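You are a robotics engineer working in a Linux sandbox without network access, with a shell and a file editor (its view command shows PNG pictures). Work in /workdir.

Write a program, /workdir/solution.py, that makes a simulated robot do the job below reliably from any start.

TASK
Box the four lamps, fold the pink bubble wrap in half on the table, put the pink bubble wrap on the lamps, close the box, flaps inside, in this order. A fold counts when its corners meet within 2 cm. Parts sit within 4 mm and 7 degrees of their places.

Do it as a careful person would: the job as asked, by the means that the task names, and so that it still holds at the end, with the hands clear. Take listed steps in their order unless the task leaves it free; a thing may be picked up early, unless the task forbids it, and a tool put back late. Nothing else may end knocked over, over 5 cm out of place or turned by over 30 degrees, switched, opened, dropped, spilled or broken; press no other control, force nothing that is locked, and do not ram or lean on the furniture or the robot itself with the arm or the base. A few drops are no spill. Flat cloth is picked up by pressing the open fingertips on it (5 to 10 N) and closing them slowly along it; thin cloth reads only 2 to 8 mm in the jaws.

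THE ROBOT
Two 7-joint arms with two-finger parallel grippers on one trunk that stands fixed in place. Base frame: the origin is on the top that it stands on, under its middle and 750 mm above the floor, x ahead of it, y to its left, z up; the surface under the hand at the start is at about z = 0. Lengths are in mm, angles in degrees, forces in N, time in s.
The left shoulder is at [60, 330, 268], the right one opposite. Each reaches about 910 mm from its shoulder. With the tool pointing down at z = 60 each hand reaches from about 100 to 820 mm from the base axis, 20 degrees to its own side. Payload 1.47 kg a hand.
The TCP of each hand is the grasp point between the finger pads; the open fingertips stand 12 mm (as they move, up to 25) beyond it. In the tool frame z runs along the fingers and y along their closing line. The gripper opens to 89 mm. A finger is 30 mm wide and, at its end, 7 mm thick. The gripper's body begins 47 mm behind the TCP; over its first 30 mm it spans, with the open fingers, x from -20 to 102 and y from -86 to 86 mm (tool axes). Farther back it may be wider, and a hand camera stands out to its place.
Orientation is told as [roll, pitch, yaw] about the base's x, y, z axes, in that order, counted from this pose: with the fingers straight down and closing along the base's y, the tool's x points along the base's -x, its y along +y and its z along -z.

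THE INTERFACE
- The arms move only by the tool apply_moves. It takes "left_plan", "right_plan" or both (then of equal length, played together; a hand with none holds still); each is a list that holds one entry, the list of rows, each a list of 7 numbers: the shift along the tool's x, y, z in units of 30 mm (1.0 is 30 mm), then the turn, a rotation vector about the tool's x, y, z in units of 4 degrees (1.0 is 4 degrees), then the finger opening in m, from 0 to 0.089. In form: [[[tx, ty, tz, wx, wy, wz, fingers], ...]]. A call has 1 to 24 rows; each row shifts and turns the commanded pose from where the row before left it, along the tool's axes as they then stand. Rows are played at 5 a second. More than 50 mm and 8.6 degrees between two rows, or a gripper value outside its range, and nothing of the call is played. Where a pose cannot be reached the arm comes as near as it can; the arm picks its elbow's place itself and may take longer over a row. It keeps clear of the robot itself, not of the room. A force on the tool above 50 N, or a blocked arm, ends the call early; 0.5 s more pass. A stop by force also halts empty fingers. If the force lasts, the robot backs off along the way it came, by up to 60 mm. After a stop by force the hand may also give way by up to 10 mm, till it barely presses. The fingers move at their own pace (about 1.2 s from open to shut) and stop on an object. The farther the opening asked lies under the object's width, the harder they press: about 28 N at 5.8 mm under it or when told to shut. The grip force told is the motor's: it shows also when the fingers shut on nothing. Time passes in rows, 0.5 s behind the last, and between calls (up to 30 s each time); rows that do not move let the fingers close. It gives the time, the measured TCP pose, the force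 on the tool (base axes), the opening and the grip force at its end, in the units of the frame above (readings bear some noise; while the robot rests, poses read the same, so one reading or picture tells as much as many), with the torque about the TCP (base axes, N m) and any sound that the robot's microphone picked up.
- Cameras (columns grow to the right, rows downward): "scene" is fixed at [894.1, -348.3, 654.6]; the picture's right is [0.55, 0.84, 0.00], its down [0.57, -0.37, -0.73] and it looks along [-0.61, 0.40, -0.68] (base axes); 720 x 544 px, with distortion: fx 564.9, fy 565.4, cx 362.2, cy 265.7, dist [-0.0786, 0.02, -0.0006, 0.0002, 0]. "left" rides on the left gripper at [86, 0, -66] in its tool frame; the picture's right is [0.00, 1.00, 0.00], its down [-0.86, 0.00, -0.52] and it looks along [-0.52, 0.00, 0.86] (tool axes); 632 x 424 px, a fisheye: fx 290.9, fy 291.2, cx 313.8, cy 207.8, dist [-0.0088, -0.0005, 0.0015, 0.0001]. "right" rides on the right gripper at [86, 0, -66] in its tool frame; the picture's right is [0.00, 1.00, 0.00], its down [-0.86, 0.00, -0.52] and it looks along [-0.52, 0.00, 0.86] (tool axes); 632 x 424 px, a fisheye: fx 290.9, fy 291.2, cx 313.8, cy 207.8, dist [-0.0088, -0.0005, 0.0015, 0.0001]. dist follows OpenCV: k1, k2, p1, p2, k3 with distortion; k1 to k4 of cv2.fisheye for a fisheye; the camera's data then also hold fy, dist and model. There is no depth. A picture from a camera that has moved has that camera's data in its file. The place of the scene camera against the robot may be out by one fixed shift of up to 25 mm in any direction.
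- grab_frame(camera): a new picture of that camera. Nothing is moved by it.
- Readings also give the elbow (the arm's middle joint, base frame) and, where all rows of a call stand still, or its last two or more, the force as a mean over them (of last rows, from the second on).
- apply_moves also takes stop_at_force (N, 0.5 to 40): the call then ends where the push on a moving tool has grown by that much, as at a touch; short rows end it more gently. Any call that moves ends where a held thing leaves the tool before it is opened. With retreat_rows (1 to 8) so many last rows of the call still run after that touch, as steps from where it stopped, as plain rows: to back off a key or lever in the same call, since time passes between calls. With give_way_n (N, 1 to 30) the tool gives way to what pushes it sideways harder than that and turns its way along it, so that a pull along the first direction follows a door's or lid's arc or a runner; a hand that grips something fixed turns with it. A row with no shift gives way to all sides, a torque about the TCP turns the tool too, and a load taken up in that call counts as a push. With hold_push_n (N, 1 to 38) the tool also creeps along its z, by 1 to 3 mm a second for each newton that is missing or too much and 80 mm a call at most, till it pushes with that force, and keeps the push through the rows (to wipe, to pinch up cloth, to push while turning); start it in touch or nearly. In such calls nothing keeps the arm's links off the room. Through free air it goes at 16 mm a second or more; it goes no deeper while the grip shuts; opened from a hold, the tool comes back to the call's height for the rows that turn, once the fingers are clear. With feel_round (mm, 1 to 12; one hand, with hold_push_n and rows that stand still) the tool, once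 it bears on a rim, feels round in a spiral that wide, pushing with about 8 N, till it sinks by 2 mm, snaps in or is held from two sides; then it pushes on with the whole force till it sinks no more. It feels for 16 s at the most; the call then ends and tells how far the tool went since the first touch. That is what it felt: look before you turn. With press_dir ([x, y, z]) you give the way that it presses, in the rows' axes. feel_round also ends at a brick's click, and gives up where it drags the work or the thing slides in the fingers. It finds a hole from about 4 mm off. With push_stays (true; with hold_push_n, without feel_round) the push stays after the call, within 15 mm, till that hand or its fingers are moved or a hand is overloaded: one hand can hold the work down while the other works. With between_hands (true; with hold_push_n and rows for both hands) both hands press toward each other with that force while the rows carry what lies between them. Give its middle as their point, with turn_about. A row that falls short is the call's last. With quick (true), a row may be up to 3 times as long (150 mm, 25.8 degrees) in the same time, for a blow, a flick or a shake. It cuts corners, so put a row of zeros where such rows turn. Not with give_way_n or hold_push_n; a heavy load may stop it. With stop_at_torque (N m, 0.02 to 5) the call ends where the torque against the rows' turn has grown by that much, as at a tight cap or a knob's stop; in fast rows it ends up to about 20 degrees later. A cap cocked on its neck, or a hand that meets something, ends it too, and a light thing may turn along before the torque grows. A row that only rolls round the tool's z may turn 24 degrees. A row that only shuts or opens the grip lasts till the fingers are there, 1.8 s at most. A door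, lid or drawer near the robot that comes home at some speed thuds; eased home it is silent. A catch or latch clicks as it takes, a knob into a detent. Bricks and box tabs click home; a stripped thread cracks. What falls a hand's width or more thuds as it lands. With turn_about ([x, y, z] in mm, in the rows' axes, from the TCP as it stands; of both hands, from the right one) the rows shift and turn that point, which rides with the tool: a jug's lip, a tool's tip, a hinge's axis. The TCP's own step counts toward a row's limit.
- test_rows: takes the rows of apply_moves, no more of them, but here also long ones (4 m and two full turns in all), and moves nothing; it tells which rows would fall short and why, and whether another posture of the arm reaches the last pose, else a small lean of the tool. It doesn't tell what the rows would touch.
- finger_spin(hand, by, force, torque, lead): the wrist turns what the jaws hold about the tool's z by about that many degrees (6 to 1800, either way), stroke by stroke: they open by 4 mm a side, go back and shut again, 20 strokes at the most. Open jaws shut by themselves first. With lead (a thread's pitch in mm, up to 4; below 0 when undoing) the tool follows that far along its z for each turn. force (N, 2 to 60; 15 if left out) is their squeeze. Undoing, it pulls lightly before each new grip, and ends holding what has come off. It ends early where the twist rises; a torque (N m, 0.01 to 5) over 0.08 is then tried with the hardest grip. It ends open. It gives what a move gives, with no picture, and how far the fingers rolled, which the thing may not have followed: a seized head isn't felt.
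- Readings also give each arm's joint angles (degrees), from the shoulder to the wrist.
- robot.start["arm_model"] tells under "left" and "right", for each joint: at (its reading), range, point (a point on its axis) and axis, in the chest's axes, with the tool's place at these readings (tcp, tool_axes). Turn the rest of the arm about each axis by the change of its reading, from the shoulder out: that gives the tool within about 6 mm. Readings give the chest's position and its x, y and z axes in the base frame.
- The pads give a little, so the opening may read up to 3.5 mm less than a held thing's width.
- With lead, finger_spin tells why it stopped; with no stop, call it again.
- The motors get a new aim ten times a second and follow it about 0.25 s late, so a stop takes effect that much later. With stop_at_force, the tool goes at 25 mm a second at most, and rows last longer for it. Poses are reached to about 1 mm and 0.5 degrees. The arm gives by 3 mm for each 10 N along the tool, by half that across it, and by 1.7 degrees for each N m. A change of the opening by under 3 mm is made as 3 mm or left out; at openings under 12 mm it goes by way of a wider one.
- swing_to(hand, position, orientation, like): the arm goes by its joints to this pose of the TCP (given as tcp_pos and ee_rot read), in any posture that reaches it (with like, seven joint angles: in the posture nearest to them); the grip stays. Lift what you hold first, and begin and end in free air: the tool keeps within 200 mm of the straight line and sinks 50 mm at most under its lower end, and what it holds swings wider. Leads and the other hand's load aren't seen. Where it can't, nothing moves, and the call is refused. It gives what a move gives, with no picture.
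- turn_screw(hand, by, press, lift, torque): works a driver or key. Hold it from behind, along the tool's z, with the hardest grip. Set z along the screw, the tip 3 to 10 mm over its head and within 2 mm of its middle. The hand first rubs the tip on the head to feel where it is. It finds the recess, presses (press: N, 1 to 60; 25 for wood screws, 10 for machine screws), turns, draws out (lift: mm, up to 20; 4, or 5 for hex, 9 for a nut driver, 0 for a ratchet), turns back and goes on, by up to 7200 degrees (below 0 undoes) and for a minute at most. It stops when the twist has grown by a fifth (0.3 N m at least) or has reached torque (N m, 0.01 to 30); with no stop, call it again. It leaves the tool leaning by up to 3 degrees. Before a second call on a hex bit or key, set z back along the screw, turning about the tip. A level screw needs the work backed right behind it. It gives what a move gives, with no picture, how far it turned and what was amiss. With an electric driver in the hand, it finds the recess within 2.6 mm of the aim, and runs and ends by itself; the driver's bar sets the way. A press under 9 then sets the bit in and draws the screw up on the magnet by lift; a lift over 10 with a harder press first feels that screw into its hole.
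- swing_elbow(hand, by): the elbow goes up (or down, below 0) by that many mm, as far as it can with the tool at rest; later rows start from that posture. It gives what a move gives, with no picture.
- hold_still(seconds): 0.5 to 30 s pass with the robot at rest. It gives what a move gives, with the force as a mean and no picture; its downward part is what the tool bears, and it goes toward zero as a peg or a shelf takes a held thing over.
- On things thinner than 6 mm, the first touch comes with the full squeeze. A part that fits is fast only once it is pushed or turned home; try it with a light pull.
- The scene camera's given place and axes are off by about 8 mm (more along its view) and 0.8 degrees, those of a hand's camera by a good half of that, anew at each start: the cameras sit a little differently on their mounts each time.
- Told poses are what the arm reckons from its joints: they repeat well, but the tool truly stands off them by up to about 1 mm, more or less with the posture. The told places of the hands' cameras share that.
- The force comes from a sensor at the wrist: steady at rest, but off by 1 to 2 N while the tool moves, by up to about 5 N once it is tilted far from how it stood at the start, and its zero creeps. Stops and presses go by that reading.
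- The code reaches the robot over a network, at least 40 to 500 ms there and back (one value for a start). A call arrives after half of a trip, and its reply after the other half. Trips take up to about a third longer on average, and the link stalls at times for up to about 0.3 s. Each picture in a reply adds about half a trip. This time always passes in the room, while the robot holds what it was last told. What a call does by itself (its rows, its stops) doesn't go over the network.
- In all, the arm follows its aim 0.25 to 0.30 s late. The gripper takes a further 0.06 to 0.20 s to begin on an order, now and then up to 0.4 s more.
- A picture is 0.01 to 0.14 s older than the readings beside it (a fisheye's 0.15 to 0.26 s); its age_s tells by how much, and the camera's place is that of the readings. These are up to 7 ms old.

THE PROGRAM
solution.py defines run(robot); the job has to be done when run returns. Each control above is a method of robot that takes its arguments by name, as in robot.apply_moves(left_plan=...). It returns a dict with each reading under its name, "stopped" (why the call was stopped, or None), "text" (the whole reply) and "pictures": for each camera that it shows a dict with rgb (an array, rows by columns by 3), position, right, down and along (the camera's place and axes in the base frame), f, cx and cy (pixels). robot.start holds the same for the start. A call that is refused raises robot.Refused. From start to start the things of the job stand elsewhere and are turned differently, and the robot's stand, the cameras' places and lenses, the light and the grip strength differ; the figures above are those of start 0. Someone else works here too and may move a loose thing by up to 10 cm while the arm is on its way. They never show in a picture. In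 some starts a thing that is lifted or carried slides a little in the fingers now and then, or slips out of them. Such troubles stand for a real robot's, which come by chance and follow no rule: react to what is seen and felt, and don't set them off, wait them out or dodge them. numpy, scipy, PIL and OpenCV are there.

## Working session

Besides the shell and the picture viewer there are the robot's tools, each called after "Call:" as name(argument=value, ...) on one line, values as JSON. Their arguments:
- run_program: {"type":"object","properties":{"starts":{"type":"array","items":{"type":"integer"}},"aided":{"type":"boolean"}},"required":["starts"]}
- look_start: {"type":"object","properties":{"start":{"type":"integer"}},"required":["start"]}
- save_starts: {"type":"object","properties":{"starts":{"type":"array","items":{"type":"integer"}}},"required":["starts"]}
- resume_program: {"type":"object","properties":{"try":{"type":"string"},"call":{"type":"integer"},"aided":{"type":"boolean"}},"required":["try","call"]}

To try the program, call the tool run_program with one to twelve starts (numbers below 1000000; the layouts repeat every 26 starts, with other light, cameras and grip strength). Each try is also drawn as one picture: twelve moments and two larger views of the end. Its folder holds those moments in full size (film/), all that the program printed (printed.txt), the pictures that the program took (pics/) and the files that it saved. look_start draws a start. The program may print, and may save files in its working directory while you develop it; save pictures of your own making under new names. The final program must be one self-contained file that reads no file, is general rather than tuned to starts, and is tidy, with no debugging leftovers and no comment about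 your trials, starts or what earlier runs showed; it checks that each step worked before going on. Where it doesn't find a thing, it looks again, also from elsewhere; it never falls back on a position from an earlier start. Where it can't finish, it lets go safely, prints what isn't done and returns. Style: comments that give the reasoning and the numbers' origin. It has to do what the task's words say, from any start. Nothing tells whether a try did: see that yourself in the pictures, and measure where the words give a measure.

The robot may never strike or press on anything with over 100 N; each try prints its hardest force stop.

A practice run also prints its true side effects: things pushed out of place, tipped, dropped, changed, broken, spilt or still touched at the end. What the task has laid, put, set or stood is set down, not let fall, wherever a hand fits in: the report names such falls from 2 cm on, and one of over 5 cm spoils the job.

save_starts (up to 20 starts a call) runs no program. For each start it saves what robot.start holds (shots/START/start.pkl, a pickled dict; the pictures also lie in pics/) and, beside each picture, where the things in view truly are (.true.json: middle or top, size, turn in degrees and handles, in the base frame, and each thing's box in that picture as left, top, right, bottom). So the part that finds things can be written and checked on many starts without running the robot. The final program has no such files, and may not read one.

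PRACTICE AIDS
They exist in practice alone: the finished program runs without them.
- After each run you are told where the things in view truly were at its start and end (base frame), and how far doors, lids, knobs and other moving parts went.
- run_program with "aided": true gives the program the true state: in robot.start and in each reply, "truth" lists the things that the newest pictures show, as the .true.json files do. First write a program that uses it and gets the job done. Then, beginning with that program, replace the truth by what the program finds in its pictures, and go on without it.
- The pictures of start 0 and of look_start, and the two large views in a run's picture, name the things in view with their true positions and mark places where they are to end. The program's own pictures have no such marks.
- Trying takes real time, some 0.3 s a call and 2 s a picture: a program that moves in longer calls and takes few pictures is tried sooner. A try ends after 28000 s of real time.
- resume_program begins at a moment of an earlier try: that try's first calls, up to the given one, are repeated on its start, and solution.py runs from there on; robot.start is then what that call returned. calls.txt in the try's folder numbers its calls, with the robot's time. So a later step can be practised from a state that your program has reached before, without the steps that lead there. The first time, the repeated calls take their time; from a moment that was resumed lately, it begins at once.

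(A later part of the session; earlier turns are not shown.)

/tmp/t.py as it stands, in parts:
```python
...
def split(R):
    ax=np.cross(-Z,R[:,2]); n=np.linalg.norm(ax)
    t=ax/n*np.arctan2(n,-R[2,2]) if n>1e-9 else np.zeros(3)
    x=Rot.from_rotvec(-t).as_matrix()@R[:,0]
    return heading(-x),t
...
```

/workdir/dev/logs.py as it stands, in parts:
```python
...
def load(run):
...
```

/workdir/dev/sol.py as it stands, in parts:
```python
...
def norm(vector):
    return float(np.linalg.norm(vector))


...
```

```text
truly, at the start (base frame, mm): mailer box middle [408.0, -187.0, 30.0], turned -18.0 degrees; long wrapped lamp middle [303.0, 254.0, 21.0], turned -94.0 degrees; short wrapped lamp middle [342.0, 181.0, 21.0], turned -93.0 degrees; long wrapped lamp middle [296.0, 109.0, 21.0], turned -88.0 degrees; long wrapped lamp middle [345.0, 22.0, 21.0], turned -93.0 degrees; pink bubble wrap middle [540.0, 115.0, 2.0], its own corners [[458.0, 270.0, 2.0], [458.0, -40.0, 3.0], [622.0, -40.0, 2.0], [623.0, 270.0, 2.0]], 100% lying open; table top [350.0, 50.0, 0.0], turned -90.0 degrees; lamps top [408.0, -187.0, 45.0], turned -18.0 degrees; mailer box tuck flap middle [494.0, 73.0, 74.0], turned to 68.0 degrees (shut 90.0, open 0.0); mailer box left flap middle [279.0, -141.0, 58.0], turned to 180.1 degrees (shut 0.0, open 180.0); mailer box lid middle [465.0, -16.0, 60.0], turned to 180.9 degrees (shut 0.0, open 180.0); mailer box right flap middle [535.0, -227.0, 76.0], turned to 152.1 degrees (shut 0.0, open 180.0); white weighing tray middle [295.0, 358.0, 13.0], turned -90.0 degrees; green pass sticker middle [350.0, 458.0, 1.0], turned -70.0 degrees; marker pen middle [460.0, 470.0, 9.0], turned -70.0 degrees; green pass sticker middle [300.0, 455.0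, 1.0], turned -80.0 degrees
truly, at the end (base frame, mm): mailer box middle [481.0, -84.0, 30.0], turned -1.0 degrees; long wrapped lamp middle [552.0, -87.0, 24.0], turned 0.0 degrees; short wrapped lamp middle [461.0, -87.0, 24.0], turned -5.0 degrees; long wrapped lamp middle [509.0, -87.0, 24.0], turned -3.0 degrees; long wrapped lamp middle [409.0, -80.0, 24.0], turned 3.0 degrees; pink bubble wrap middle [484.0, -87.0, 49.0], its own corners [[406.0, -156.0, 40.0], [402.0, -162.0, 43.0], [567.0, -150.0, 50.0], [571.0, -159.0, 45.0]], 51% lying open; table top [350.0, 50.0, 0.0], turned -90.0 degrees; lamps top [481.0, -84.0, 45.0], turned -1.0 degrees; mailer box left flap middle [418.0, -81.0, 59.0], turned to 1.0 degrees (shut 0.0, open 180.0); mailer box lid middle [481.0, -82.0, 62.0], turned to 0.3 degrees (shut 0.0, open 180.0); mailer box right flap middle [544.0, -82.0, 59.0], turned to 1.0 degrees (shut 0.0, open 180.0); parcel scale tare button middle [238.0, 591.0, 19.0], slid to -0.0 (shut 0.0, open 2.0); parcel scale middle [345.0, 665.0, 9.0], turned -90.0 degrees; green pass sticker middle [250.0, 451.0, 1.0], turned -90.0 degrees; green pass sticker middle [300.0, 455.0, 1.0], turned -80.0 degrees; sticker sheet middle [300.0, 455.0, 0.0], turned -86.0 degrees
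truly, parts that move: mailer box tuck flap turns from 90 (shut) to 0 (open) degrees: 68 at the start, 20 to 87.6 on the way, 87.5 at the end; mailer box left flap turns from 0 (shut) to 180 (open) degrees: 180.1 at the start, -0 to 180.7 on the way, 1 at the end; mailer box lid turns from 0 (shut) to 180 (open) degrees: 180.9 at the start, 0.3 to 186.9 on the way, 0.3 at the end; mailer box right flap turns from 0 (shut) to 180 (open) degrees: 152.1 at the start, -0 to 152.7 on the way, 1 at the end; parcel scale tare button slides from 0 (shut) to 2 (open) mm: -0 at the start, -0 to -0 on the way, -0 at the end
Done.

start 1311: the program ran to its end; ended at 631 s after 305 calls; force stops 0; side effects: none; picture: runs/074_start1311/film.png
truly, at the start (base frame, mm): mailer box middle [307.0, -281.0, 30.0], turned -55.0 degrees; long wrapped lamp middle [321.0, 154.0, 21.0], turned -93.0 degrees; short wrapped lamp middle [274.0, 78.0, 21.0], turned -90.0 degrees; long wrapped lamp middle [296.0, 14.0, 21.0], turned -86.0 degrees; long wrapped lamp middle [272.0, -72.0, 21.0], turned -90.0 degrees; pink bubble wrap middle [540.0, 15.0, 2.0], its own corners [[458.0, 170.0, 2.0], [457.0, -140.0, 3.0], [622.0, -140.0, 2.0], [623.0, 170.0, 2.0]], 100% lying open; table top [350.0, -50.0, 0.0], turned -90.0 degrees; lamps top [307.0, -281.0, 45.0], turned -55.0 degrees; mailer box lid middle [455.0, -179.0, 60.0], turned to 180.9 degrees (shut 0.0, open 180.0); mailer box right flap middle [384.0, -389.0, 76.0], turned to 152.1 degrees (shut 0.0, open 180.0); mailer box tuck flap middle [532.0, -126.0, 74.0], turned to 68.0 degrees (shut 90.0, open 0.0); mailer box left flap middle [231.0, -167.0, 58.0], turned to 180.1 degrees (shut 0.0, open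 180.0); white weighing tray middle [295.0, 258.0, 13.0], turned -90.0 degrees; marker pen middle [460.0, 370.0, 9.0], turned -70.0 degrees; green pass sticker middle [350.0, 358.0, 1.0], turned -70.0 degrees; green pass sticker middle [300.0, 355.0, 1.0], turned -80.0 degrees
truly, at the end (base frame, mm): mailer box middle [481.0, -177.0, 30.0], turned -1.0 degrees; long wrapped lamp middle [553.0, -179.0, 24.0], turned -1.0 degrees; short wrapped lamp middle [463.0, -177.0, 24.0], turned -3.0 degrees; long wrapped lamp middle [510.0, -176.0, 24.0], turned -4.0 degrees; long wrapped lamp middle [409.0, -171.0, 24.0], turned 3.0 degrees; pink bubble wrap middle [486.0, -182.0, 49.0], its own corners [[408.0, -247.0, 40.0], [404.0, -259.0, 42.0], [568.0, -248.0, 50.0], [572.0, -250.0, 45.0]], 51% lying open; table top [350.0, -50.0, 0.0], turned -90.0 degrees; lamps top [481.0, -177.0, 45.0], turned -1.0 degrees; mailer box left flap middle [419.0, -174.0, 59.0], turned to 1.0 degrees (shut 0.0, open 180.0); mailer box lid middle [481.0, -175.0, 63.0], turned to 0.9 degrees (shut 0.0, open 180.0); mailer box right flap middle [544.0, -175.0, 59.0], turned to 1.0 degrees (shut 0.0, open 180.0); parcel scale tare button middle [238.0, 491.0, 19.0], slid to -0.0 (shut 0.0, open 2.0); parcel scale middle [345.0, 565.0, 9.0], turned -90.0 degrees; green pass sticker middle [250.0, 351.0, 1.0], turned -90.0 degrees; green pass sticker middle [300.0, 355.0, 1.0], turned -80.0 degrees; sticker sheet middle [300.0, 355.0, 0.0], turned -86.0 degrees
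truly, parts that move: mailer box lid turns from 0 (shut) to 180 (open) degrees: 180.9 at the start, 0.7 to 185.7 on the way, 0.9 at the end; mailer box right flap turns from 0 (shut) to 180 (open) degrees: 152.1 at the start, -0 to 152.7 on the way, 1 at the end; mailer box tuck flap turns from 90 (shut) to 0 (open) degrees: 68 at the start, 19.8 to 88 on the way, 88 at the end; mailer box left flap turns from 0 (shut) to 180 (open) degrees: 180.1 at the start, -0 to 180.7 on the way, 1 at the end; parcel scale tare button slides from 0 (shut) to 2 (open) mm: -0 at the start, -0 to -0 on the way, -0 at the end
Done.
```

```bash
cd /workdir; python3 - <<'EOF'
import numpy as np
C={1300:[[405,-141,41],[400,-145,45],[564,-136,50],[570,-144,45]],
1301:[[406,-249,38],[403,-259,40],[566,-236,50],[570,-248,45]],
1302:[[393,-143,41],[390,-152,45],[555,-148,50],[558,-157,45]],
1303:[[394,-144,42],[400,-162,44],[565,-152,47],[557,-164,40]],
1304:[[404,-52,40],[399,-57,44],[563,-45,50],[569,-52,45]],
1305:[[406,-247,40],[402,-258,43],[565,-237,50],[571,-246,45]],
1306:[[402,-97,41],[401,-105,44],[565,-91,50],[566,-107,45]],
1307:[[405,-43,40],[403,-58,38],[567,-47,50],[569,-51,45]],
1308:[[401,-145,41],[401,-158,44],[565,-147,50],[566,-154,45]],
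1309:[[406,-192,41],[403,-204,44],[567,-188,50],[571,-198,45]],
1310:[[406,-156,40],[402,-162,43],[567,-150,50],[571,-159,45]],
1311:[[408,-247,40],[404,-259,42],[568,-248,50],[572,-250,45]]}
for k,c in C.items():
    c=np.array(c,float); print(k, round(np.linalg.norm(c[0]-c[1]),1), round(np.linalg.norm(c[2]-c[3]),1))
EOF
for d in runs/074_*; do echo $d: $(cat $d/printed.txt | tr '\n' '|'); done; ls runs/074_start1303 runs/074_start1303/pics | head -80
```

```text
1300 7.5 11.2
1301 10.6 13.6
1302 10.3 10.7
1303 19.1 16.0
1304 8.1 10.5
1305 12.1 11.9
1306 8.6 16.8
1307 15.3 6.7
1308 13.3 8.7
1309 12.7 11.9
1310 7.8 11.0
1311 12.8 6.7
runs/074_start1300: Done.|
runs/074_start1301: Done.|
runs/074_start1302: Done.|
runs/074_start1303: Done.|
runs/074_start1304: Done.|
runs/074_start1305: Done.|
runs/074_start1306: Done.|
runs/074_start1307: Done.|
runs/074_start1308: Done.|
runs/074_start1309: Done.|
runs/074_start1310: Done.|
runs/074_start1311: Done.|
runs/074_start1303:
calls.txt
film
film.png
pics
printed.txt
solution.py

runs/074_start1303/pics:
000_left.json
000_left.png
000_right.json
000_right.png
000_scene.json
000_scene.png
005_right.json
005_right.png
009_right.json
009_right.png
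020_right.json
020_right.png
024_right.json
024_right.png
028_right.json
028_right.png
033_right.json
033_right.png
044_right.json
044_right.png
048_right.json
048_right.png
052_right.json
052_right.png
056_right.json
056_right.png
059_right.json
059_right.png
063_right.json
063_right.png
067_right.json
067_right.png
070_right.json
070_right.png
075_left.json
075_left.png
079_left.json
079_left.png
082_left.json
082_left.png
086_left.json
086_left.png
089_left.json
089_left.png
094_left.json
094_left.png
099_right.json
099_right.png
103_right.json
103_right.png
107_right.json
107_right.png
115_right.json
115_right.png
124_right.json
124_right.png
128_right.json
128_right.png
132_right.json
132_right.png
140_right.json
140_right.png
149_right.json
149_right.png
159_right.json
159_right.png
162_right.json
162_right.png
167_right.json
167_right.png
174_right.json
```

View /workdir/runs/074_start1303/film.png

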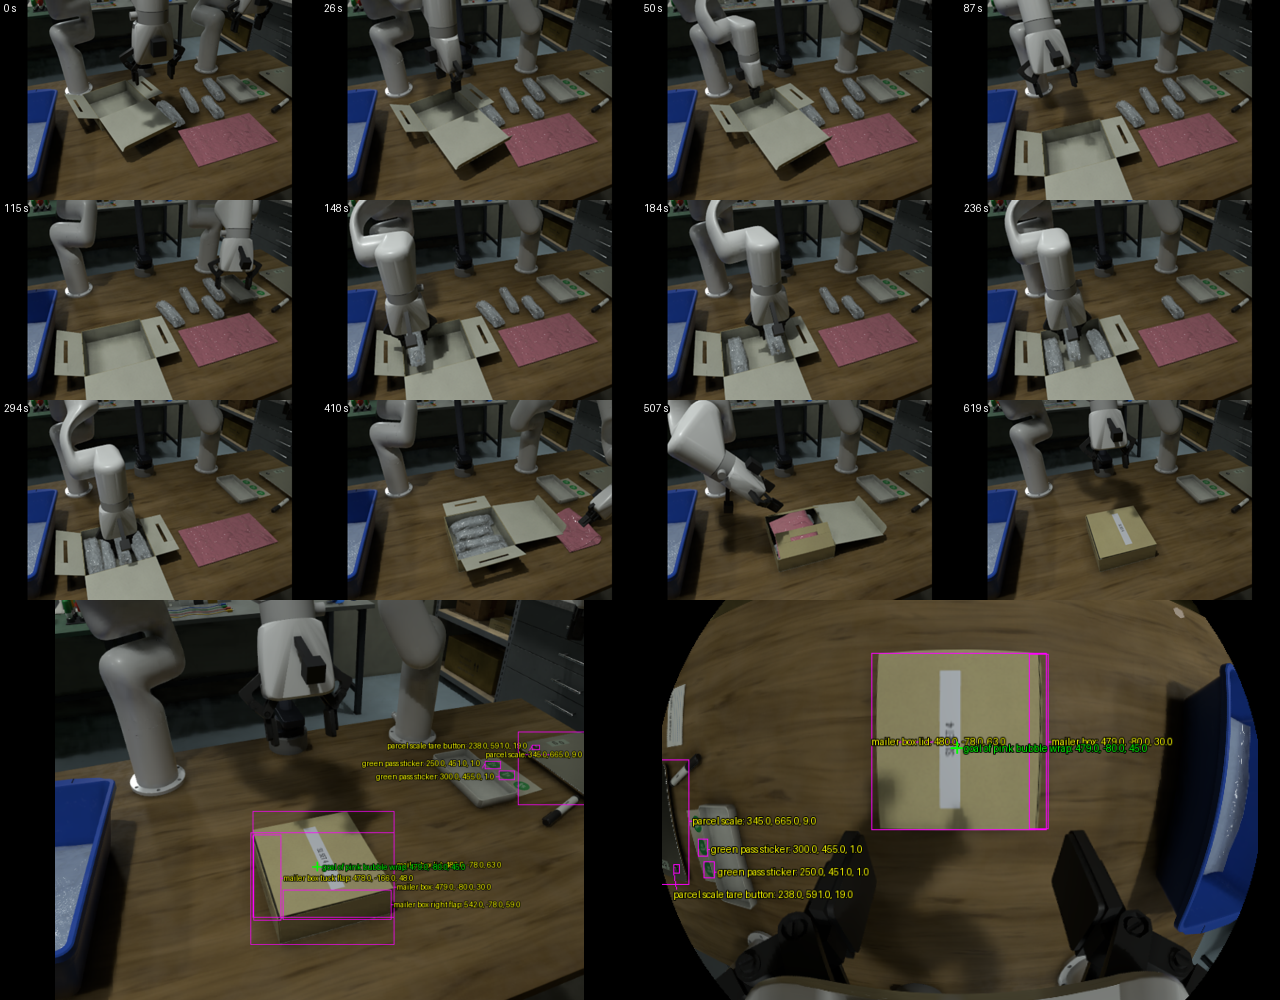

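```bash
cd /workdir; cat runs/074_start1303/calls.txt | sed -n '190,250p' | cut -c1-150; ls dev | head -80
```

```text
190 313.9 s apply_moves
191 315.9 s apply_moves
192 317.1 s hold_still
193 317.4 s grab_frame
194 329.0 s apply_moves
195 331.6 s apply_moves
196 332.9 s hold_still
197 333.2 s grab_frame
198 335.7 s apply_moves
199 340.5 s apply_moves
200 343.0 s apply_moves
201 344.8 s apply_moves
202 346.0 s apply_moves
203 348.1 s swing_to
204 349.4 s hold_still
205 349.6 s grab_frame
206 350.8 s apply_moves
207 353.1 s swing_to
208 354.9 s swing_to
209 356.2 s hold_still
210 356.4 s grab_frame
211 359.6 s swing_to
212 361.1 s apply_moves
213 362.3 s hold_still
214 362.6 s grab_frame
215 364.4 s apply_moves
216 366.1 s apply_moves
217 367.9 s apply_moves
218 373.6 s apply_moves
219 374.6 s apply_moves
220 376.0 s apply_moves
221 378.4 s apply_moves
222 380.0 s swing_to
223 381.2 s hold_still
224 381.5 s grab_frame
225 384.1 s swing_to
226 385.4 s hold_still
227 385.6 s grab_frame
228 388.4 s swing_to
229 389.7 s hold_still
230 390.0 s grab_frame
231 393.2 s swing_to
232 395.4 s swing_to
233 396.7 s hold_still
234 397.0 s grab_frame
235 398.2 s apply_moves
236 400.3 s swing_to
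237 402.3 s apply_moves
238 403.6 s hold_still
239 403.9 s grab_frame
240 406.5 s apply_moves
241 410.2 s apply_moves
242 414.8 s apply_moves
243 419.2 s apply_moves
244 421.0 s hold_still
245 422.3 s hold_still
246 422.5 s grab_frame
247 427.5 s apply_moves
248 429.9 s apply_moves
249 431.9 s apply_moves
250 434.5 s apply_moves
a.png
b.png
close1.py
common.py
cstat.py
d_job_072.py
d_job_073.py
dbg.py
e1.py
e10.py
e11.py
e12.py
e13.py
e14.py
e15.py
e16.py
e17.py
e18.py
e19.py
e2.py
e20.py
e21.py
e22.py
e3.py
e4.py
e5.py
e6.py
e7.py
e8.py
e9.py
ed.py
endstat.py
held.pkl
lay.sh
lay0.png
lay1.png
layouts.py
lib.py
logs.py
m0.png
m1.png
mk.sh
mont.py
mounts.pkl
pairs.sh
pipe.py
pipe2.py
sm.sh
sol.py
steps.py
t1.py
t10.py
t11.py
t12.py
t13.py
t14.py
t15.py
t2.py
t20.py
t21.py
t22.py
t23.py
t24.py
t25.py
t26.py
t27.py
t28.py
t29.py
t3.py
t30.py
t4.py
t40.py
t41.pkl
t41.py
t5.py
t50.py
t6.py
t7.py
t8.py
t9.py
```

View /workdir/start0/pics/000_scene.png

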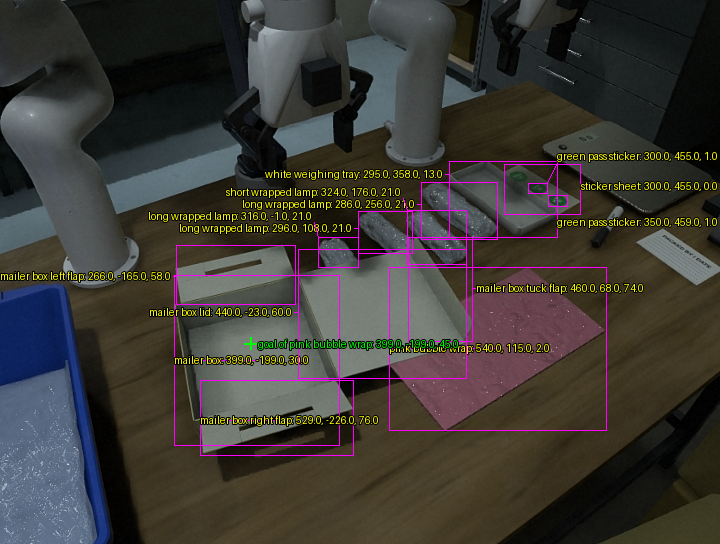

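```bash
cd /workdir; cat > dev/foldpics.py <<'EOF'
import sys,glob,json,os,numpy as np,cv2
tiles=[];tiles2=[]
for d in sorted(glob.glob(f'runs/{sys.argv[1]}_start*')):
    L=sorted(glob.glob(d+'/pics/*_left.json')); R=sorted(glob.glob(d+'/pics/*_right.json'))
    folds=[]
    for f in L:
        j=json.load(open(f)); n=int(os.path.basename(f)[:3])
        if n>150 and abs(j['position'][2]-280)<12 and j['along'][2]<-.95: folds.append(n)
    print(d,folds)
    im=cv2.imread(f'{d}/pics/{folds[-1]:03d}_left.png')[10:270,156:476].copy()
    im=np.clip(im.astype(float)*min(2.5,110/im.mean()),0,255).astype(np.uint8)
    cv2.putText(im,d[-4:],(5,20),0,.6,(255,255,255),2); tiles.append(im)
    lastL=int(os.path.basename(L[-1])[:3])
    n=min(int(os.path.basename(f)[:3]) for f in R if int(os.path.basename(f)[:3])>lastL)
    im=cv2.imread(f'{d}/pics/{n:03d}_right.png')[10:270,156:476].copy()
    im=np.clip(im.astype(float)*min(2.5,110/im.mean()),0,255).astype(np.uint8)
    cv2.putText(im,d[-4:],(5,20),0,.6,(255,255,255),2); tiles2.append(im)
for t,name in((tiles,'dev/m0.png'),(tiles2,'dev/m1.png')):
    while len(t)%4: t.append(0*t[0])
    cv2.imwrite(name,np.vstack([np.hstack(t[i:i+4]) for i in range(0,len(t),4)]))
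EOF
python3 dev/foldpics.py 074
```

```text
runs/074_start1300 [221, 252]
runs/074_start1301 [220, 251]
runs/074_start1302 [218, 249]
runs/074_start1303 [242, 273]
runs/074_start1304 [227, 258]
runs/074_start1305 [241, 272]
runs/074_start1306 [238, 269]
runs/074_start1307 [240, 271]
runs/074_start1308 [223, 254]
runs/074_start1309 [243, 274]
runs/074_start1310 [226, 258]
runs/074_start1311 [242, 273]
```

View /workdir/dev/m0.png

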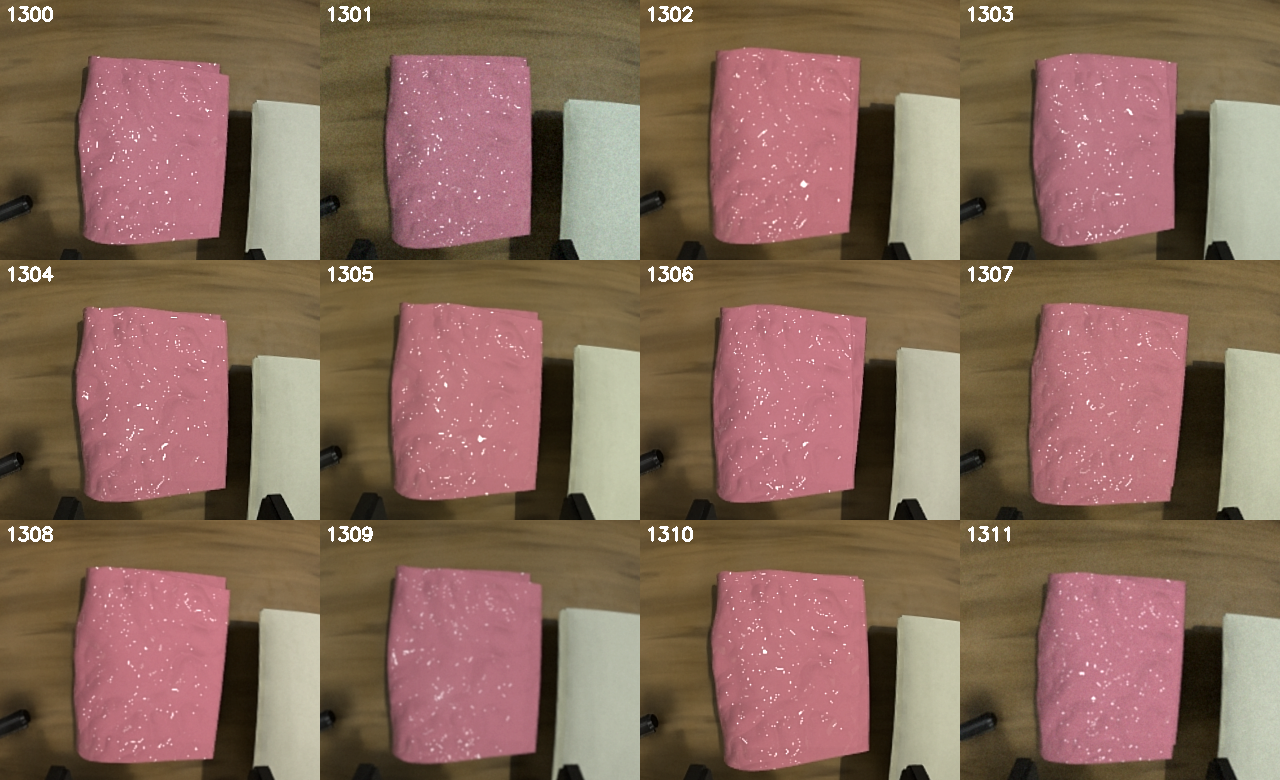

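View /workdir/dev/m1.png

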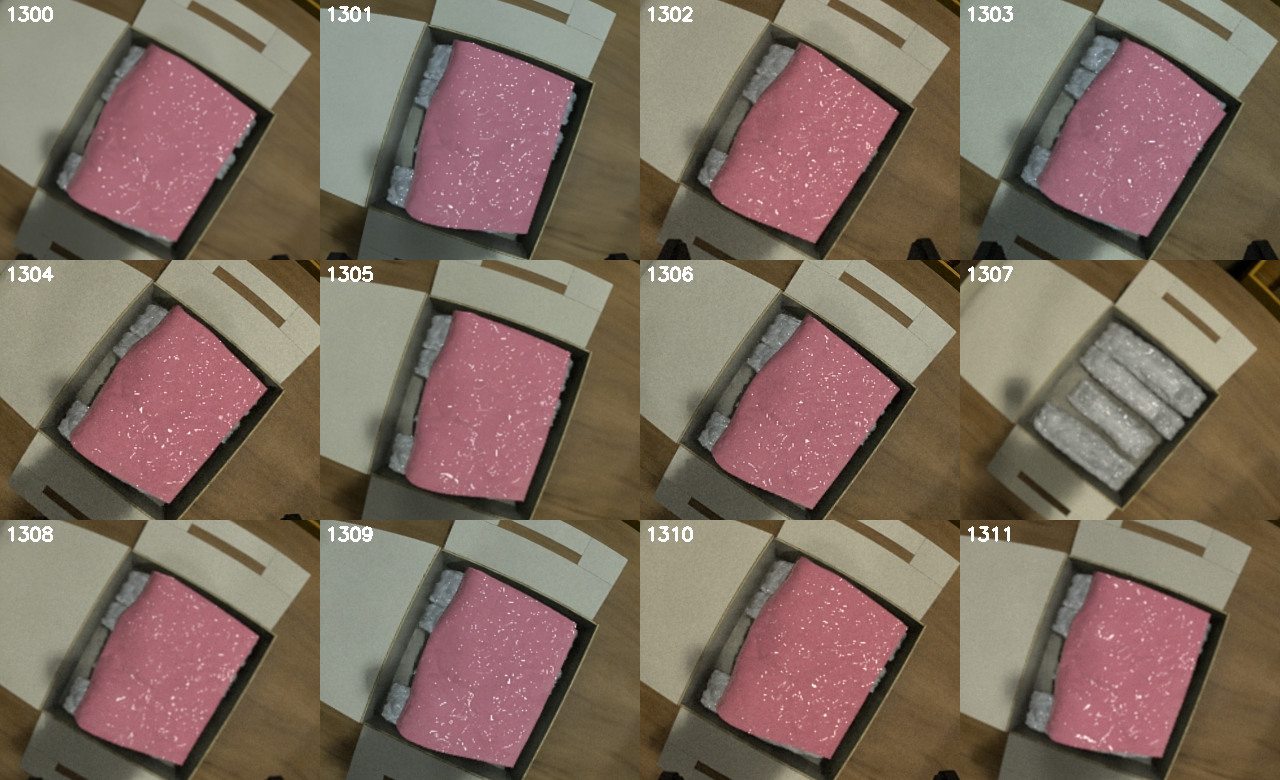

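```bash
cd /workdir; cp solution.py dev/final_074.py; python3 - <<'EOF'
import glob,json,os,cv2,numpy as np
for d in sorted(glob.glob('runs/074_start*')):
    grabs=[int(l.split()[0]) for l in open(d+'/calls.txt') if 'grab_frame' in l]
    pics=sorted(f for f in glob.glob(d+'/pics/*.json') if not os.path.basename(f).startswith('000'))
    assert len(grabs)==len(pics),(len(grabs),len(pics))
    out=[]
    for g,f in zip(grabs,pics):
        j=json.load(open(f))
        if 'left' in f and g>150 and abs(j['position'][2]-280)<12 and j['along'][2]<-.95: out.append(g)
    print(d,out)
d='runs/074_start1307'
fs=sorted(glob.glob(d+'/pics/*.png'))
fs=[f for f in fs if int(os.path.basename(f)[:3])>272][:4]
print(fs)
ims=[cv2.imread(f) for f in fs]
cv2.imwrite('dev/a.png',np.vstack([np.hstack(ims[:2]),np.hstack(ims[2:4])]))
EOF
```

```text
runs/074_start1300 [188, 217]
runs/074_start1301 [187, 216]
runs/074_start1302 [181, 210]
runs/074_start1303 [205, 234]
runs/074_start1304 [189, 218]
runs/074_start1305 [205, 234]
runs/074_start1306 [200, 229]
runs/074_start1307 [203, 232]
runs/074_start1308 [188, 217]
runs/074_start1309 [207, 236]
runs/074_start1310 [190, 219]
runs/074_start1311 [204, 233]
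['runs/074_start1307/pics/276_left.png', 'runs/074_start1307/pics/284_left.png', 'runs/074_start1307/pics/289_right.png', 'runs/074_start1307/pics/301_right.png']
```

View /workdir/dev/a.png

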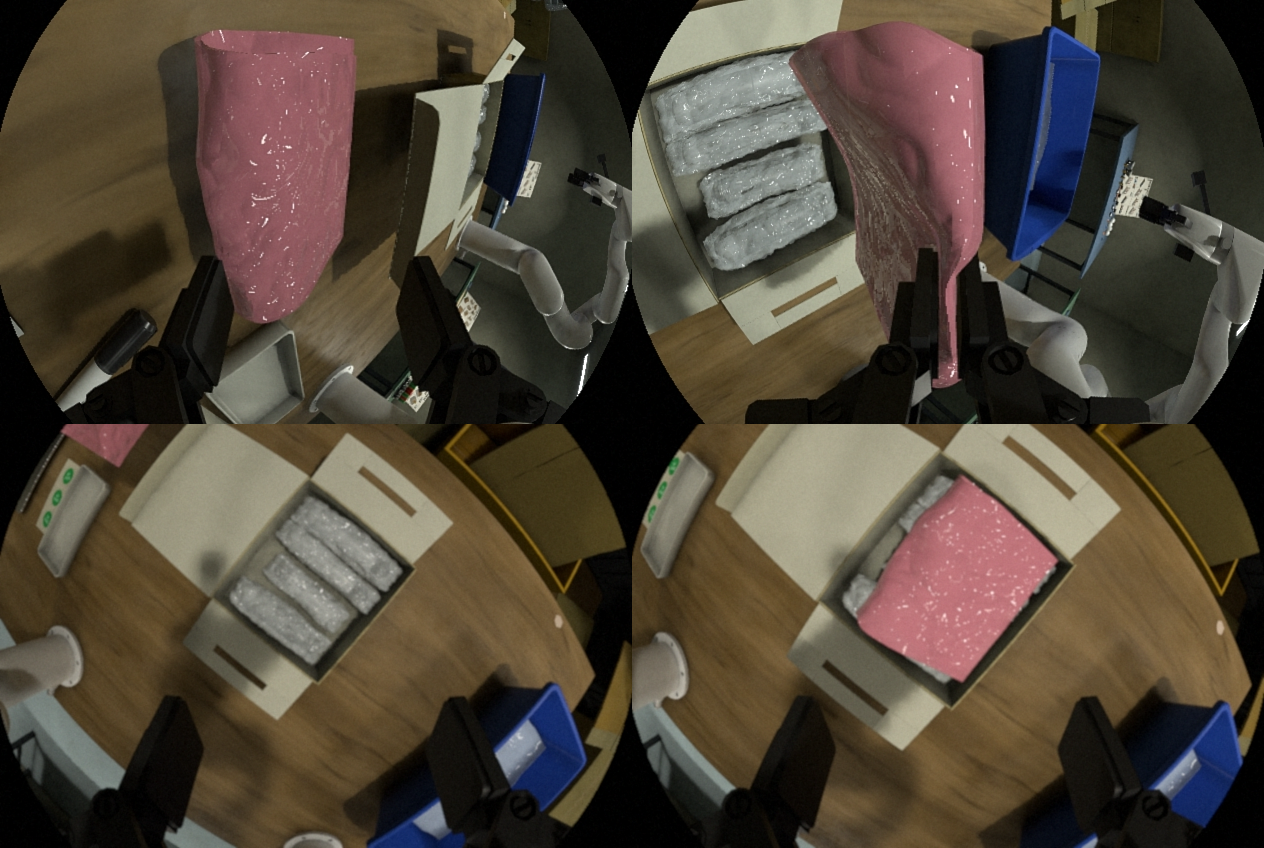

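```bash
cd /workdir; md5sum solution.py dev/final_074.py; printf 'def run(robot):\n    pass\n' > solution.py
```

```text
8c2ab3d9df9426b559f94f4008857cd4  solution.py
8c2ab3d9df9426b559f94f4008857cd4  dev/final_074.py
```

Call:
resume_program(try="074_start1300", call=217)

```text
start 1300: the program ran to its end; ended at 326 s after 0 calls; force stops 0; side effects: none; picture: runs/075_start1300/film.png
truly, at the start (base frame, mm): mailer box middle [399.0, -199.0, 30.0], turned -13.0 degrees; long wrapped lamp middle [287.0, 256.0, 21.0], turned -87.0 degrees; short wrapped lamp middle [324.0, 176.0, 21.0], turned -92.0 degrees; long wrapped lamp middle [296.0, 108.0, 21.0], turned -88.0 degrees; long wrapped lamp middle [316.0, -1.0, 21.0], turned -100.0 degrees; pink bubble wrap middle [540.0, 115.0, 2.0], its own corners [[458.0, 270.0, 2.0], [458.0, -40.0, 3.0], [622.0, -40.0, 2.0], [623.0, 270.0, 2.0]], 100% lying open; table top [350.0, 50.0, 0.0], turned -90.0 degrees; lamps top [399.0, -199.0, 45.0], turned -13.0 degrees; mailer box lid middle [440.0, -24.0, 60.0], turned to 180.9 degrees (shut 0.0, open 180.0); mailer box left flap middle [266.0, -165.0, 58.0], turned to 180.1 degrees (shut 0.0, open 180.0); mailer box tuck flap middle [460.0, 68.0, 74.0], turned to 68.0 degrees (shut 90.0, open 0.0); mailer box right flap middle [529.0, -227.0, 76.0], turned to 152.1 degrees (shut 0.0, open 180.0); white weighing tray middle [295.0, 358.0, 13.0], turned -90.0 degrees; green pass sticker middle [350.0, 458.0, 1.0], turned -70.0 degrees; green pass sticker middle [300.0, 455.0, 1.0], turned -80.0 degrees; sticker sheet middle [300.0, 455.0, 0.0], turned -86.0 degrees
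truly, at the end (base frame, mm): mailer box middle [481.0, -81.0, 30.0], turned 0.0 degrees; long wrapped lamp middle [552.0, -82.0, 24.0], turned -1.0 degrees; short wrapped lamp middle [461.0, -83.0, 24.0], turned -3.0 degrees; long wrapped lamp middle [509.0, -83.0, 24.0], turned -4.0 degrees; long wrapped lamp middle [409.0, -78.0, 24.0], turned 3.0 degrees; pink bubble wrap middle [538.0, 278.0, 16.0], its own corners [[459.0, 215.0, 2.0], [447.0, 209.0, 5.0], [612.0, 201.0, 4.0], [624.0, 209.0, 2.0]], 49% lying open; lamps top [481.0, -81.0, 45.0], turned 0.0 degrees; mailer box tuck flap middle [481.0, 193.0, 62.0], turned to 67.9 degrees (shut 90.0, open 0.0); mailer box lid middle [481.0, 99.0, 54.0], turned to 184.6 degrees (shut 0.0, open 180.0); blue bin middle [399.0, -532.0, 65.0], turned -96.0 degrees; marker pen middle [460.0, 470.0, 9.0], turned -70.0 degrees; white weighing tray middle [295.0, 358.0, 13.0], turned -90.0 degrees; large bubble wrap sheet middle [411.0, -534.0, 24.0], its own corners [[285.0, -423.0, 43.0], [255.0, -614.0, 37.0], [549.0, -644.0, 39.0], [559.0, -452.0, 39.0]], 89% lying open; green pass sticker middle [350.0, 458.0, 1.0], turned -70.0 degrees; small bubble wrap sheet middle [417.0, -534.0, 15.0], its own corners [[281.0, -435.0, 15.0], [265.0, -606.0, 15.0], [553.0, -634.0, 14.0], [570.0, -462.0, 15.0]], 100% lying open; small bubble wrap sheet middle [407.0, -532.0, 10.0], its own corners [[272.0, -431.0, 10.0], [254.0, -602.0, 10.0], [542.0, -633.0, 10.0], [560.0, -462.0, 10.0]], 100% lying open
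truly, parts that move: mailer box lid turns from 0 (shut) to 180 (open) degrees: 180.9 at the start, 180.9 to 184.6 on the way, 184.6 at the end; mailer box left flap turns from 0 (shut) to 180 (open) degrees: 180.1 at the start, 180.1 to 180.5 on the way, 180.5 at the end; mailer box tuck flap turns from 90 (shut) to 0 (open) degrees: 68 at the start, 67.9 to 68 on the way, 67.9 at the end; mailer box right flap turns from 0 (shut) to 180 (open) degrees: 152.1 at the start, 152.1 to 152.4 on the way, 152.4 at the end; parcel scale tare button slides from 0 (shut) to 2 (open) mm: -0 at the start, -0 to -0 on the way, -0 at the end; print key slides from 0 (shut) to 3 (open) mm: -0 at the start, -0 to -0 on the way, -0 at the end
```

Call:
resume_program(try="074_start1303", call=234)

```text
start 1303: the program ran to its end; ended at 397 s after 0 calls; force stops 0; side effects: none; picture: runs/076_start1303/film.png
truly, at the start (base frame, mm): mailer box middle [251.0, -189.0, 30.0], turned -74.0 degrees; long wrapped lamp middle [271.0, 253.0, 21.0], turned 85.0 degrees; short wrapped lamp middle [384.0, 180.0, 21.0], turned -91.0 degrees; long wrapped lamp middle [309.0, 111.0, 21.0], turned -95.0 degrees; long wrapped lamp middle [367.0, 4.0, 21.0], turned -78.0 degrees; pink bubble wrap middle [537.0, 158.0, 2.0], its own corners [[455.0, 313.0, 2.0], [455.0, 3.0, 3.0], [619.0, 3.0, 2.0], [620.0, 313.0, 2.0]], 100% lying open; table top [350.0, 50.0, 0.0], turned -90.0 degrees; lamps top [251.0, -189.0, 45.0], turned -74.0 degrees; mailer box tuck flap middle [513.0, -112.0, 75.0], turned to 68.0 degrees (shut 90.0, open 0.0); mailer box lid middle [424.0, -139.0, 61.0], turned to 180.4 degrees (shut 0.0, open 180.0); mailer box left flap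 middle [215.0, -56.0, 58.0], turned to 180.1 degrees (shut 0.0, open 180.0); white weighing tray middle [295.0, 358.0, 13.0], turned -90.0 degrees; mailer box right flap middle [290.0, -316.0, 76.0], turned to 152.0 degrees (shut 0.0, open 180.0); green pass sticker middle [350.0, 458.0, 1.0], turned -70.0 degrees; green pass sticker middle [300.0, 455.0, 1.0], turned -80.0 degrees; sticker sheet middle [300.0, 455.0, 0.0], turned -86.0 degrees
truly, at the end (base frame, mm): mailer box middle [479.0, -84.0, 30.0], turned 0.0 degrees; long wrapped lamp middle [552.0, -84.0, 24.0], turned -178.0 degrees; short wrapped lamp middle [461.0, -88.0, 24.0], turned -3.0 degrees; long wrapped lamp middle [508.0, -85.0, 24.0], turned -2.0 degrees; long wrapped lamp middle [407.0, -81.0, 24.0], turned 3.0 degrees; pink bubble wrap middle [540.0, 280.0, 17.0], its own corners [[458.0, 214.0, 2.0], [458.0, 210.0, 6.0], [623.0, 218.0, 7.0], [623.0, 207.0, 2.0]], 47% lying open; lamps top [479.0, -84.0, 45.0], turned 0.0 degrees; mailer box tuck flap middle [479.0, 190.0, 60.0], turned to 67.9 degrees (shut 90.0, open 0.0); mailer box lid middle [480.0, 96.0, 54.0], turned to 185.0 degrees (shut 0.0, open 180.0); blue bin middle [399.0, -532.0, 65.0], turned -96.0 degrees; marker pen middle [460.0, 470.0, 9.0], turned -70.0 degrees; white weighing tray middle [295.0, 358.0, 13.0], turned -90.0 degrees; large bubble wrap sheet middle [411.0, -534.0, 24.0], its own corners [[285.0, -423.0, 43.0], [255.0, -614.0, 37.0], [549.0, -644.0, 39.0], [559.0, -452.0, 39.0]], 89% lying open; green pass sticker middle [350.0, 458.0, 1.0], turned -70.0 degrees; small bubble wrap sheet middle [417.0, -534.0, 15.0], its own corners [[281.0, -435.0, 15.0], [265.0, -606.0, 15.0], [553.0, -634.0, 14.0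], [570.0, -462.0, 15.0]], 100% lying open; small bubble wrap sheet middle [407.0, -532.0, 10.0], its own corners [[272.0, -431.0, 10.0], [254.0, -602.0, 10.0], [542.0, -633.0, 10.0], [560.0, -462.0, 10.0]], 100% lying open
truly, parts that move: mailer box tuck flap turns from 90 (shut) to 0 (open) degrees: 68 at the start, 67.9 to 68 on the way, 67.9 at the end; mailer box lid turns from 0 (shut) to 180 (open) degrees: 180.4 at the start, 180.4 to 185 on the way, 185 at the end; mailer box left flap turns from 0 (shut) to 180 (open) degrees: 180.1 at the start, 180.1 to 180.5 on the way, 180.5 at the end; mailer box right flap turns from 0 (shut) to 180 (open) degrees: 152 at the start, 152 to 152.4 on the way, 152.4 at the end; parcel scale tare button slides from 0 (shut) to 2 (open) mm: -0 at the start, -0 to -0 on the way, -0 at the end; print key slides from 0 (shut) to 3 (open) mm: -0 at the start, -0 to -0 on the way, -0 at the end
```

Call:
resume_program(try="074_start1301", call=216)

```text
start 1301: the program ran to its end; ended at 310 s after 0 calls; force stops 0; side effects: none; picture: runs/077_start1301/film.png
truly, at the start (base frame, mm): mailer box middle [389.0, -263.0, 30.0], turned -8.0 degrees; long wrapped lamp middle [263.0, 154.0, 21.0], turned -87.0 degrees; short wrapped lamp middle [336.0, 76.0, 21.0], turned -94.0 degrees; long wrapped lamp middle [262.0, 11.0, 21.0], turned -88.0 degrees; long wrapped lamp middle [237.0, -84.0, 21.0], turned -83.0 degrees; pink bubble wrap middle [540.0, 15.0, 2.0], its own corners [[458.0, 170.0, 2.0], [457.0, -140.0, 3.0], [622.0, -140.0, 2.0], [623.0, 170.0, 2.0]], 100% lying open; lamps top [389.0, -263.0, 45.0], turned -8.0 degrees; mailer box tuck flap middle [428.0, 8.0, 74.0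], turned to 68.0 degrees (shut 90.0, open 0.0); mailer box right flap middle [521.0, -279.0, 76.0], turned to 152.1 degrees (shut 0.0, open 180.0); mailer box lid middle [415.0, -85.0, 60.0], turned to 180.9 degrees (shut 0.0, open 180.0); mailer box left flap middle [254.0, -241.0, 58.0], turned to 180.1 degrees (shut 0.0, open 180.0); white weighing tray middle [295.0, 258.0, 13.0], turned -90.0 degrees; marker pen middle [460.0, 370.0, 9.0], turned -70.0 degrees; green pass sticker middle [350.0, 358.0, 1.0], turned -70.0 degrees; green pass sticker middle [300.0, 355.0, 1.0], turned -80.0 degrees; sticker sheet middle [300.0, 355.0, 0.0], turned -86.0 degrees
truly, at the end (base frame, mm): mailer box middle [478.0, -183.0, 30.0], turned 0.0 degrees; long wrapped lamp middle [550.0, -184.0, 24.0], turned 0.0 degrees; short wrapped lamp middle [460.0, -184.0, 24.0], turned -3.0 degrees; long wrapped lamp middle [507.0, -184.0, 24.0], turned -4.0 degrees; long wrapped lamp middle [406.0, -179.0, 24.0], turned 4.0 degrees; pink bubble wrap middle [538.0, 180.0, 17.0], its own corners [[461.0, 115.0, 2.0], [450.0, 109.0, 5.0], [615.0, 111.0, 7.0], [626.0, 112.0, 2.0]], 49% lying open; lamps top [478.0, -183.0, 45.0], turned 0.0 degrees; mailer box tuck flap middle [477.0, 91.0, 64.0], turned to 67.9 degrees (shut 90.0, open 0.0); mailer box lid middle [478.0, -3.0, 55.0], turned to 183.9 degrees (shut 0.0, open 180.0); marker pen middle [460.0, 370.0, 9.0], turned -70.0 degrees; white weighing tray middle [295.0, 258.0, 13.0], turned -90.0 degrees; blue bin middle [399.0, -632.0, 65.0], turned -96.0 degrees; green pass sticker middle [350.0, 358.0, 1.0], turned -70.0 degrees; green pass sticker middle [300.0, 355.0, 1.0], turned -80.0 degrees; sticker sheet middle [300.0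, 355.0, 0.0], turned -86.0 degrees; large bubble wrap sheet middle [411.0, -634.0, 24.0], its own corners [[285.0, -523.0, 43.0], [255.0, -714.0, 37.0], [549.0, -744.0, 39.0], [559.0, -552.0, 39.0]], 89% lying open
truly, parts that move: mailer box tuck flap turns from 90 (shut) to 0 (open) degrees: 68 at the start, 67.9 to 68 on the way, 67.9 at the end; mailer box right flap turns from 0 (shut) to 180 (open) degrees: 152.1 at the start, 152.1 to 152.4 on the way, 152.4 at the end; mailer box lid turns from 0 (shut) to 180 (open) degrees: 180.9 at the start, 180.9 to 183.9 on the way, 183.9 at the end; mailer box left flap turns from 0 (shut) to 180 (open) degrees: 180.1 at the start, 180.1 to 180.5 on the way, 180.5 at the end; parcel scale tare button slides from 0 (shut) to 2 (open) mm: -0 at the start, -0 to -0 on the way, -0 at the end; print key slides from 0 (shut) to 3 (open) mm: -0 at the start, -0 to -0 on the way, -0 at the end
```

Call:
resume_program(try="074_start1302", call=210)

```text
start 1302: the program ran to its end; ended at 394 s after 0 calls; force stops 0; side effects: none; picture: runs/078_start1302/film.png
truly, at the start (base frame, mm): mailer box middle [512.0, -207.0, 30.0], turned -43.0 degrees; long wrapped lamp middle [342.0, 256.0, 21.0], turned -93.0 degrees; short wrapped lamp middle [299.0, 182.0, 21.0], turned -95.0 degrees; long wrapped lamp middle [258.0, 113.0, 21.0], turned -86.0 degrees; long wrapped lamp middle [370.0, 35.0, 21.0], turned -82.0 degrees; pink bubble wrap middle [540.0, 115.0, 2.0], its own corners [[458.0, 270.0, 2.0], [458.0, -40.0, 3.0], [622.0, -40.0, 2.0], [622.0, 270.0, 2.0]], 100% lying open; table top [350.0, 50.0, 0.0], turned -90.0 degrees; lamps top [512.0, -207.0, 45.0], turned -43.0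 degrees; mailer box left flap middle [414.0, -112.0, 58.0], turned to 180.1 degrees (shut 0.0, open 180.0); white weighing tray middle [295.0, 358.0, 13.0], turned -90.0 degrees; mailer box lid middle [635.0, -76.0, 60.0], turned to 180.9 degrees (shut 0.0, open 180.0); mailer box right flap middle [611.0, -296.0, 76.0], turned to 152.1 degrees (shut 0.0, open 180.0); green pass sticker middle [350.0, 459.0, 1.0], turned -70.0 degrees; green pass sticker middle [300.0, 455.0, 1.0], turned -80.0 degrees; sticker sheet middle [300.0, 455.0, 0.0], turned -86.0 degrees; marker pen middle [460.0, 470.0, 9.0], turned -70.0 degrees
truly, at the end (base frame, mm): mailer box middle [480.0, -84.0, 30.0], turned 0.0 degrees; long wrapped lamp middle [551.0, -84.0, 24.0], turned 1.0 degrees; short wrapped lamp middle [462.0, -86.0, 24.0], turned -3.0 degrees; long wrapped lamp middle [508.0, -85.0, 24.0], turned -2.0 degrees; long wrapped lamp middle [408.0, -78.0, 24.0], turned 4.0 degrees; pink bubble wrap middle [537.0, 285.0, 16.0], its own corners [[456.0, 218.0, 2.0], [450.0, 219.0, 7.0], [615.0, 220.0, 7.0], [621.0, 209.0, 2.0]], 49% lying open; lamps top [480.0, -84.0, 45.0], turned 0.0 degrees; mailer box tuck flap middle [480.0, 190.0, 57.0], turned to 67.9 degrees (shut 90.0, open 0.0); mailer box lid middle [480.0, 96.0, 52.0], turned to 186.2 degrees (shut 0.0, open 180.0); blue bin middle [400.0, -532.0, 65.0], turned -96.0 degrees; marker pen middle [460.0, 470.0, 9.0], turned -70.0 degrees; white weighing tray middle [295.0, 358.0, 13.0], turned -90.0 degrees; large bubble wrap sheet middle [411.0, -534.0, 24.0], its own corners [[285.0, -423.0, 43.0], [256.0, -614.0, 37.0], [549.0, -644.0, 39.0], [559.0, -452.0, 39.0]], 89% lying open; green pass sticker middle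 [350.0, 459.0, 1.0], turned -70.0 degrees; small bubble wrap sheet middle [417.0, -534.0, 15.0], its own corners [[281.0, -435.0, 15.0], [265.0, -606.0, 15.0], [553.0, -633.0, 14.0], [570.0, -462.0, 15.0]], 100% lying open; small bubble wrap sheet middle [407.0, -532.0, 10.0], its own corners [[272.0, -431.0, 10.0], [254.0, -602.0, 10.0], [542.0, -633.0, 10.0], [560.0, -462.0, 10.0]], 100% lying open
truly, parts that move: mailer box left flap turns from 0 (shut) to 180 (open) degrees: 180.1 at the start, 180.1 to 180.5 on the way, 180.5 at the end; mailer box lid turns from 0 (shut) to 180 (open) degrees: 180.9 at the start, 180.9 to 186.2 on the way, 186.2 at the end; mailer box right flap turns from 0 (shut) to 180 (open) degrees: 152.1 at the start, 152.1 to 152.5 on the way, 152.5 at the end; parcel scale tare button slides from 0 (shut) to 2 (open) mm: -0 at the start, -0 to -0 on the way, -0 at the end; mailer box tuck flap turns from 90 (shut) to 0 (open) degrees: 68 at the start, 67.9 to 68 on the way, 67.9 at the end; print key slides from 0 (shut) to 3 (open) mm: -0 at the start, -0 to -0 on the way, -0 at the end
```

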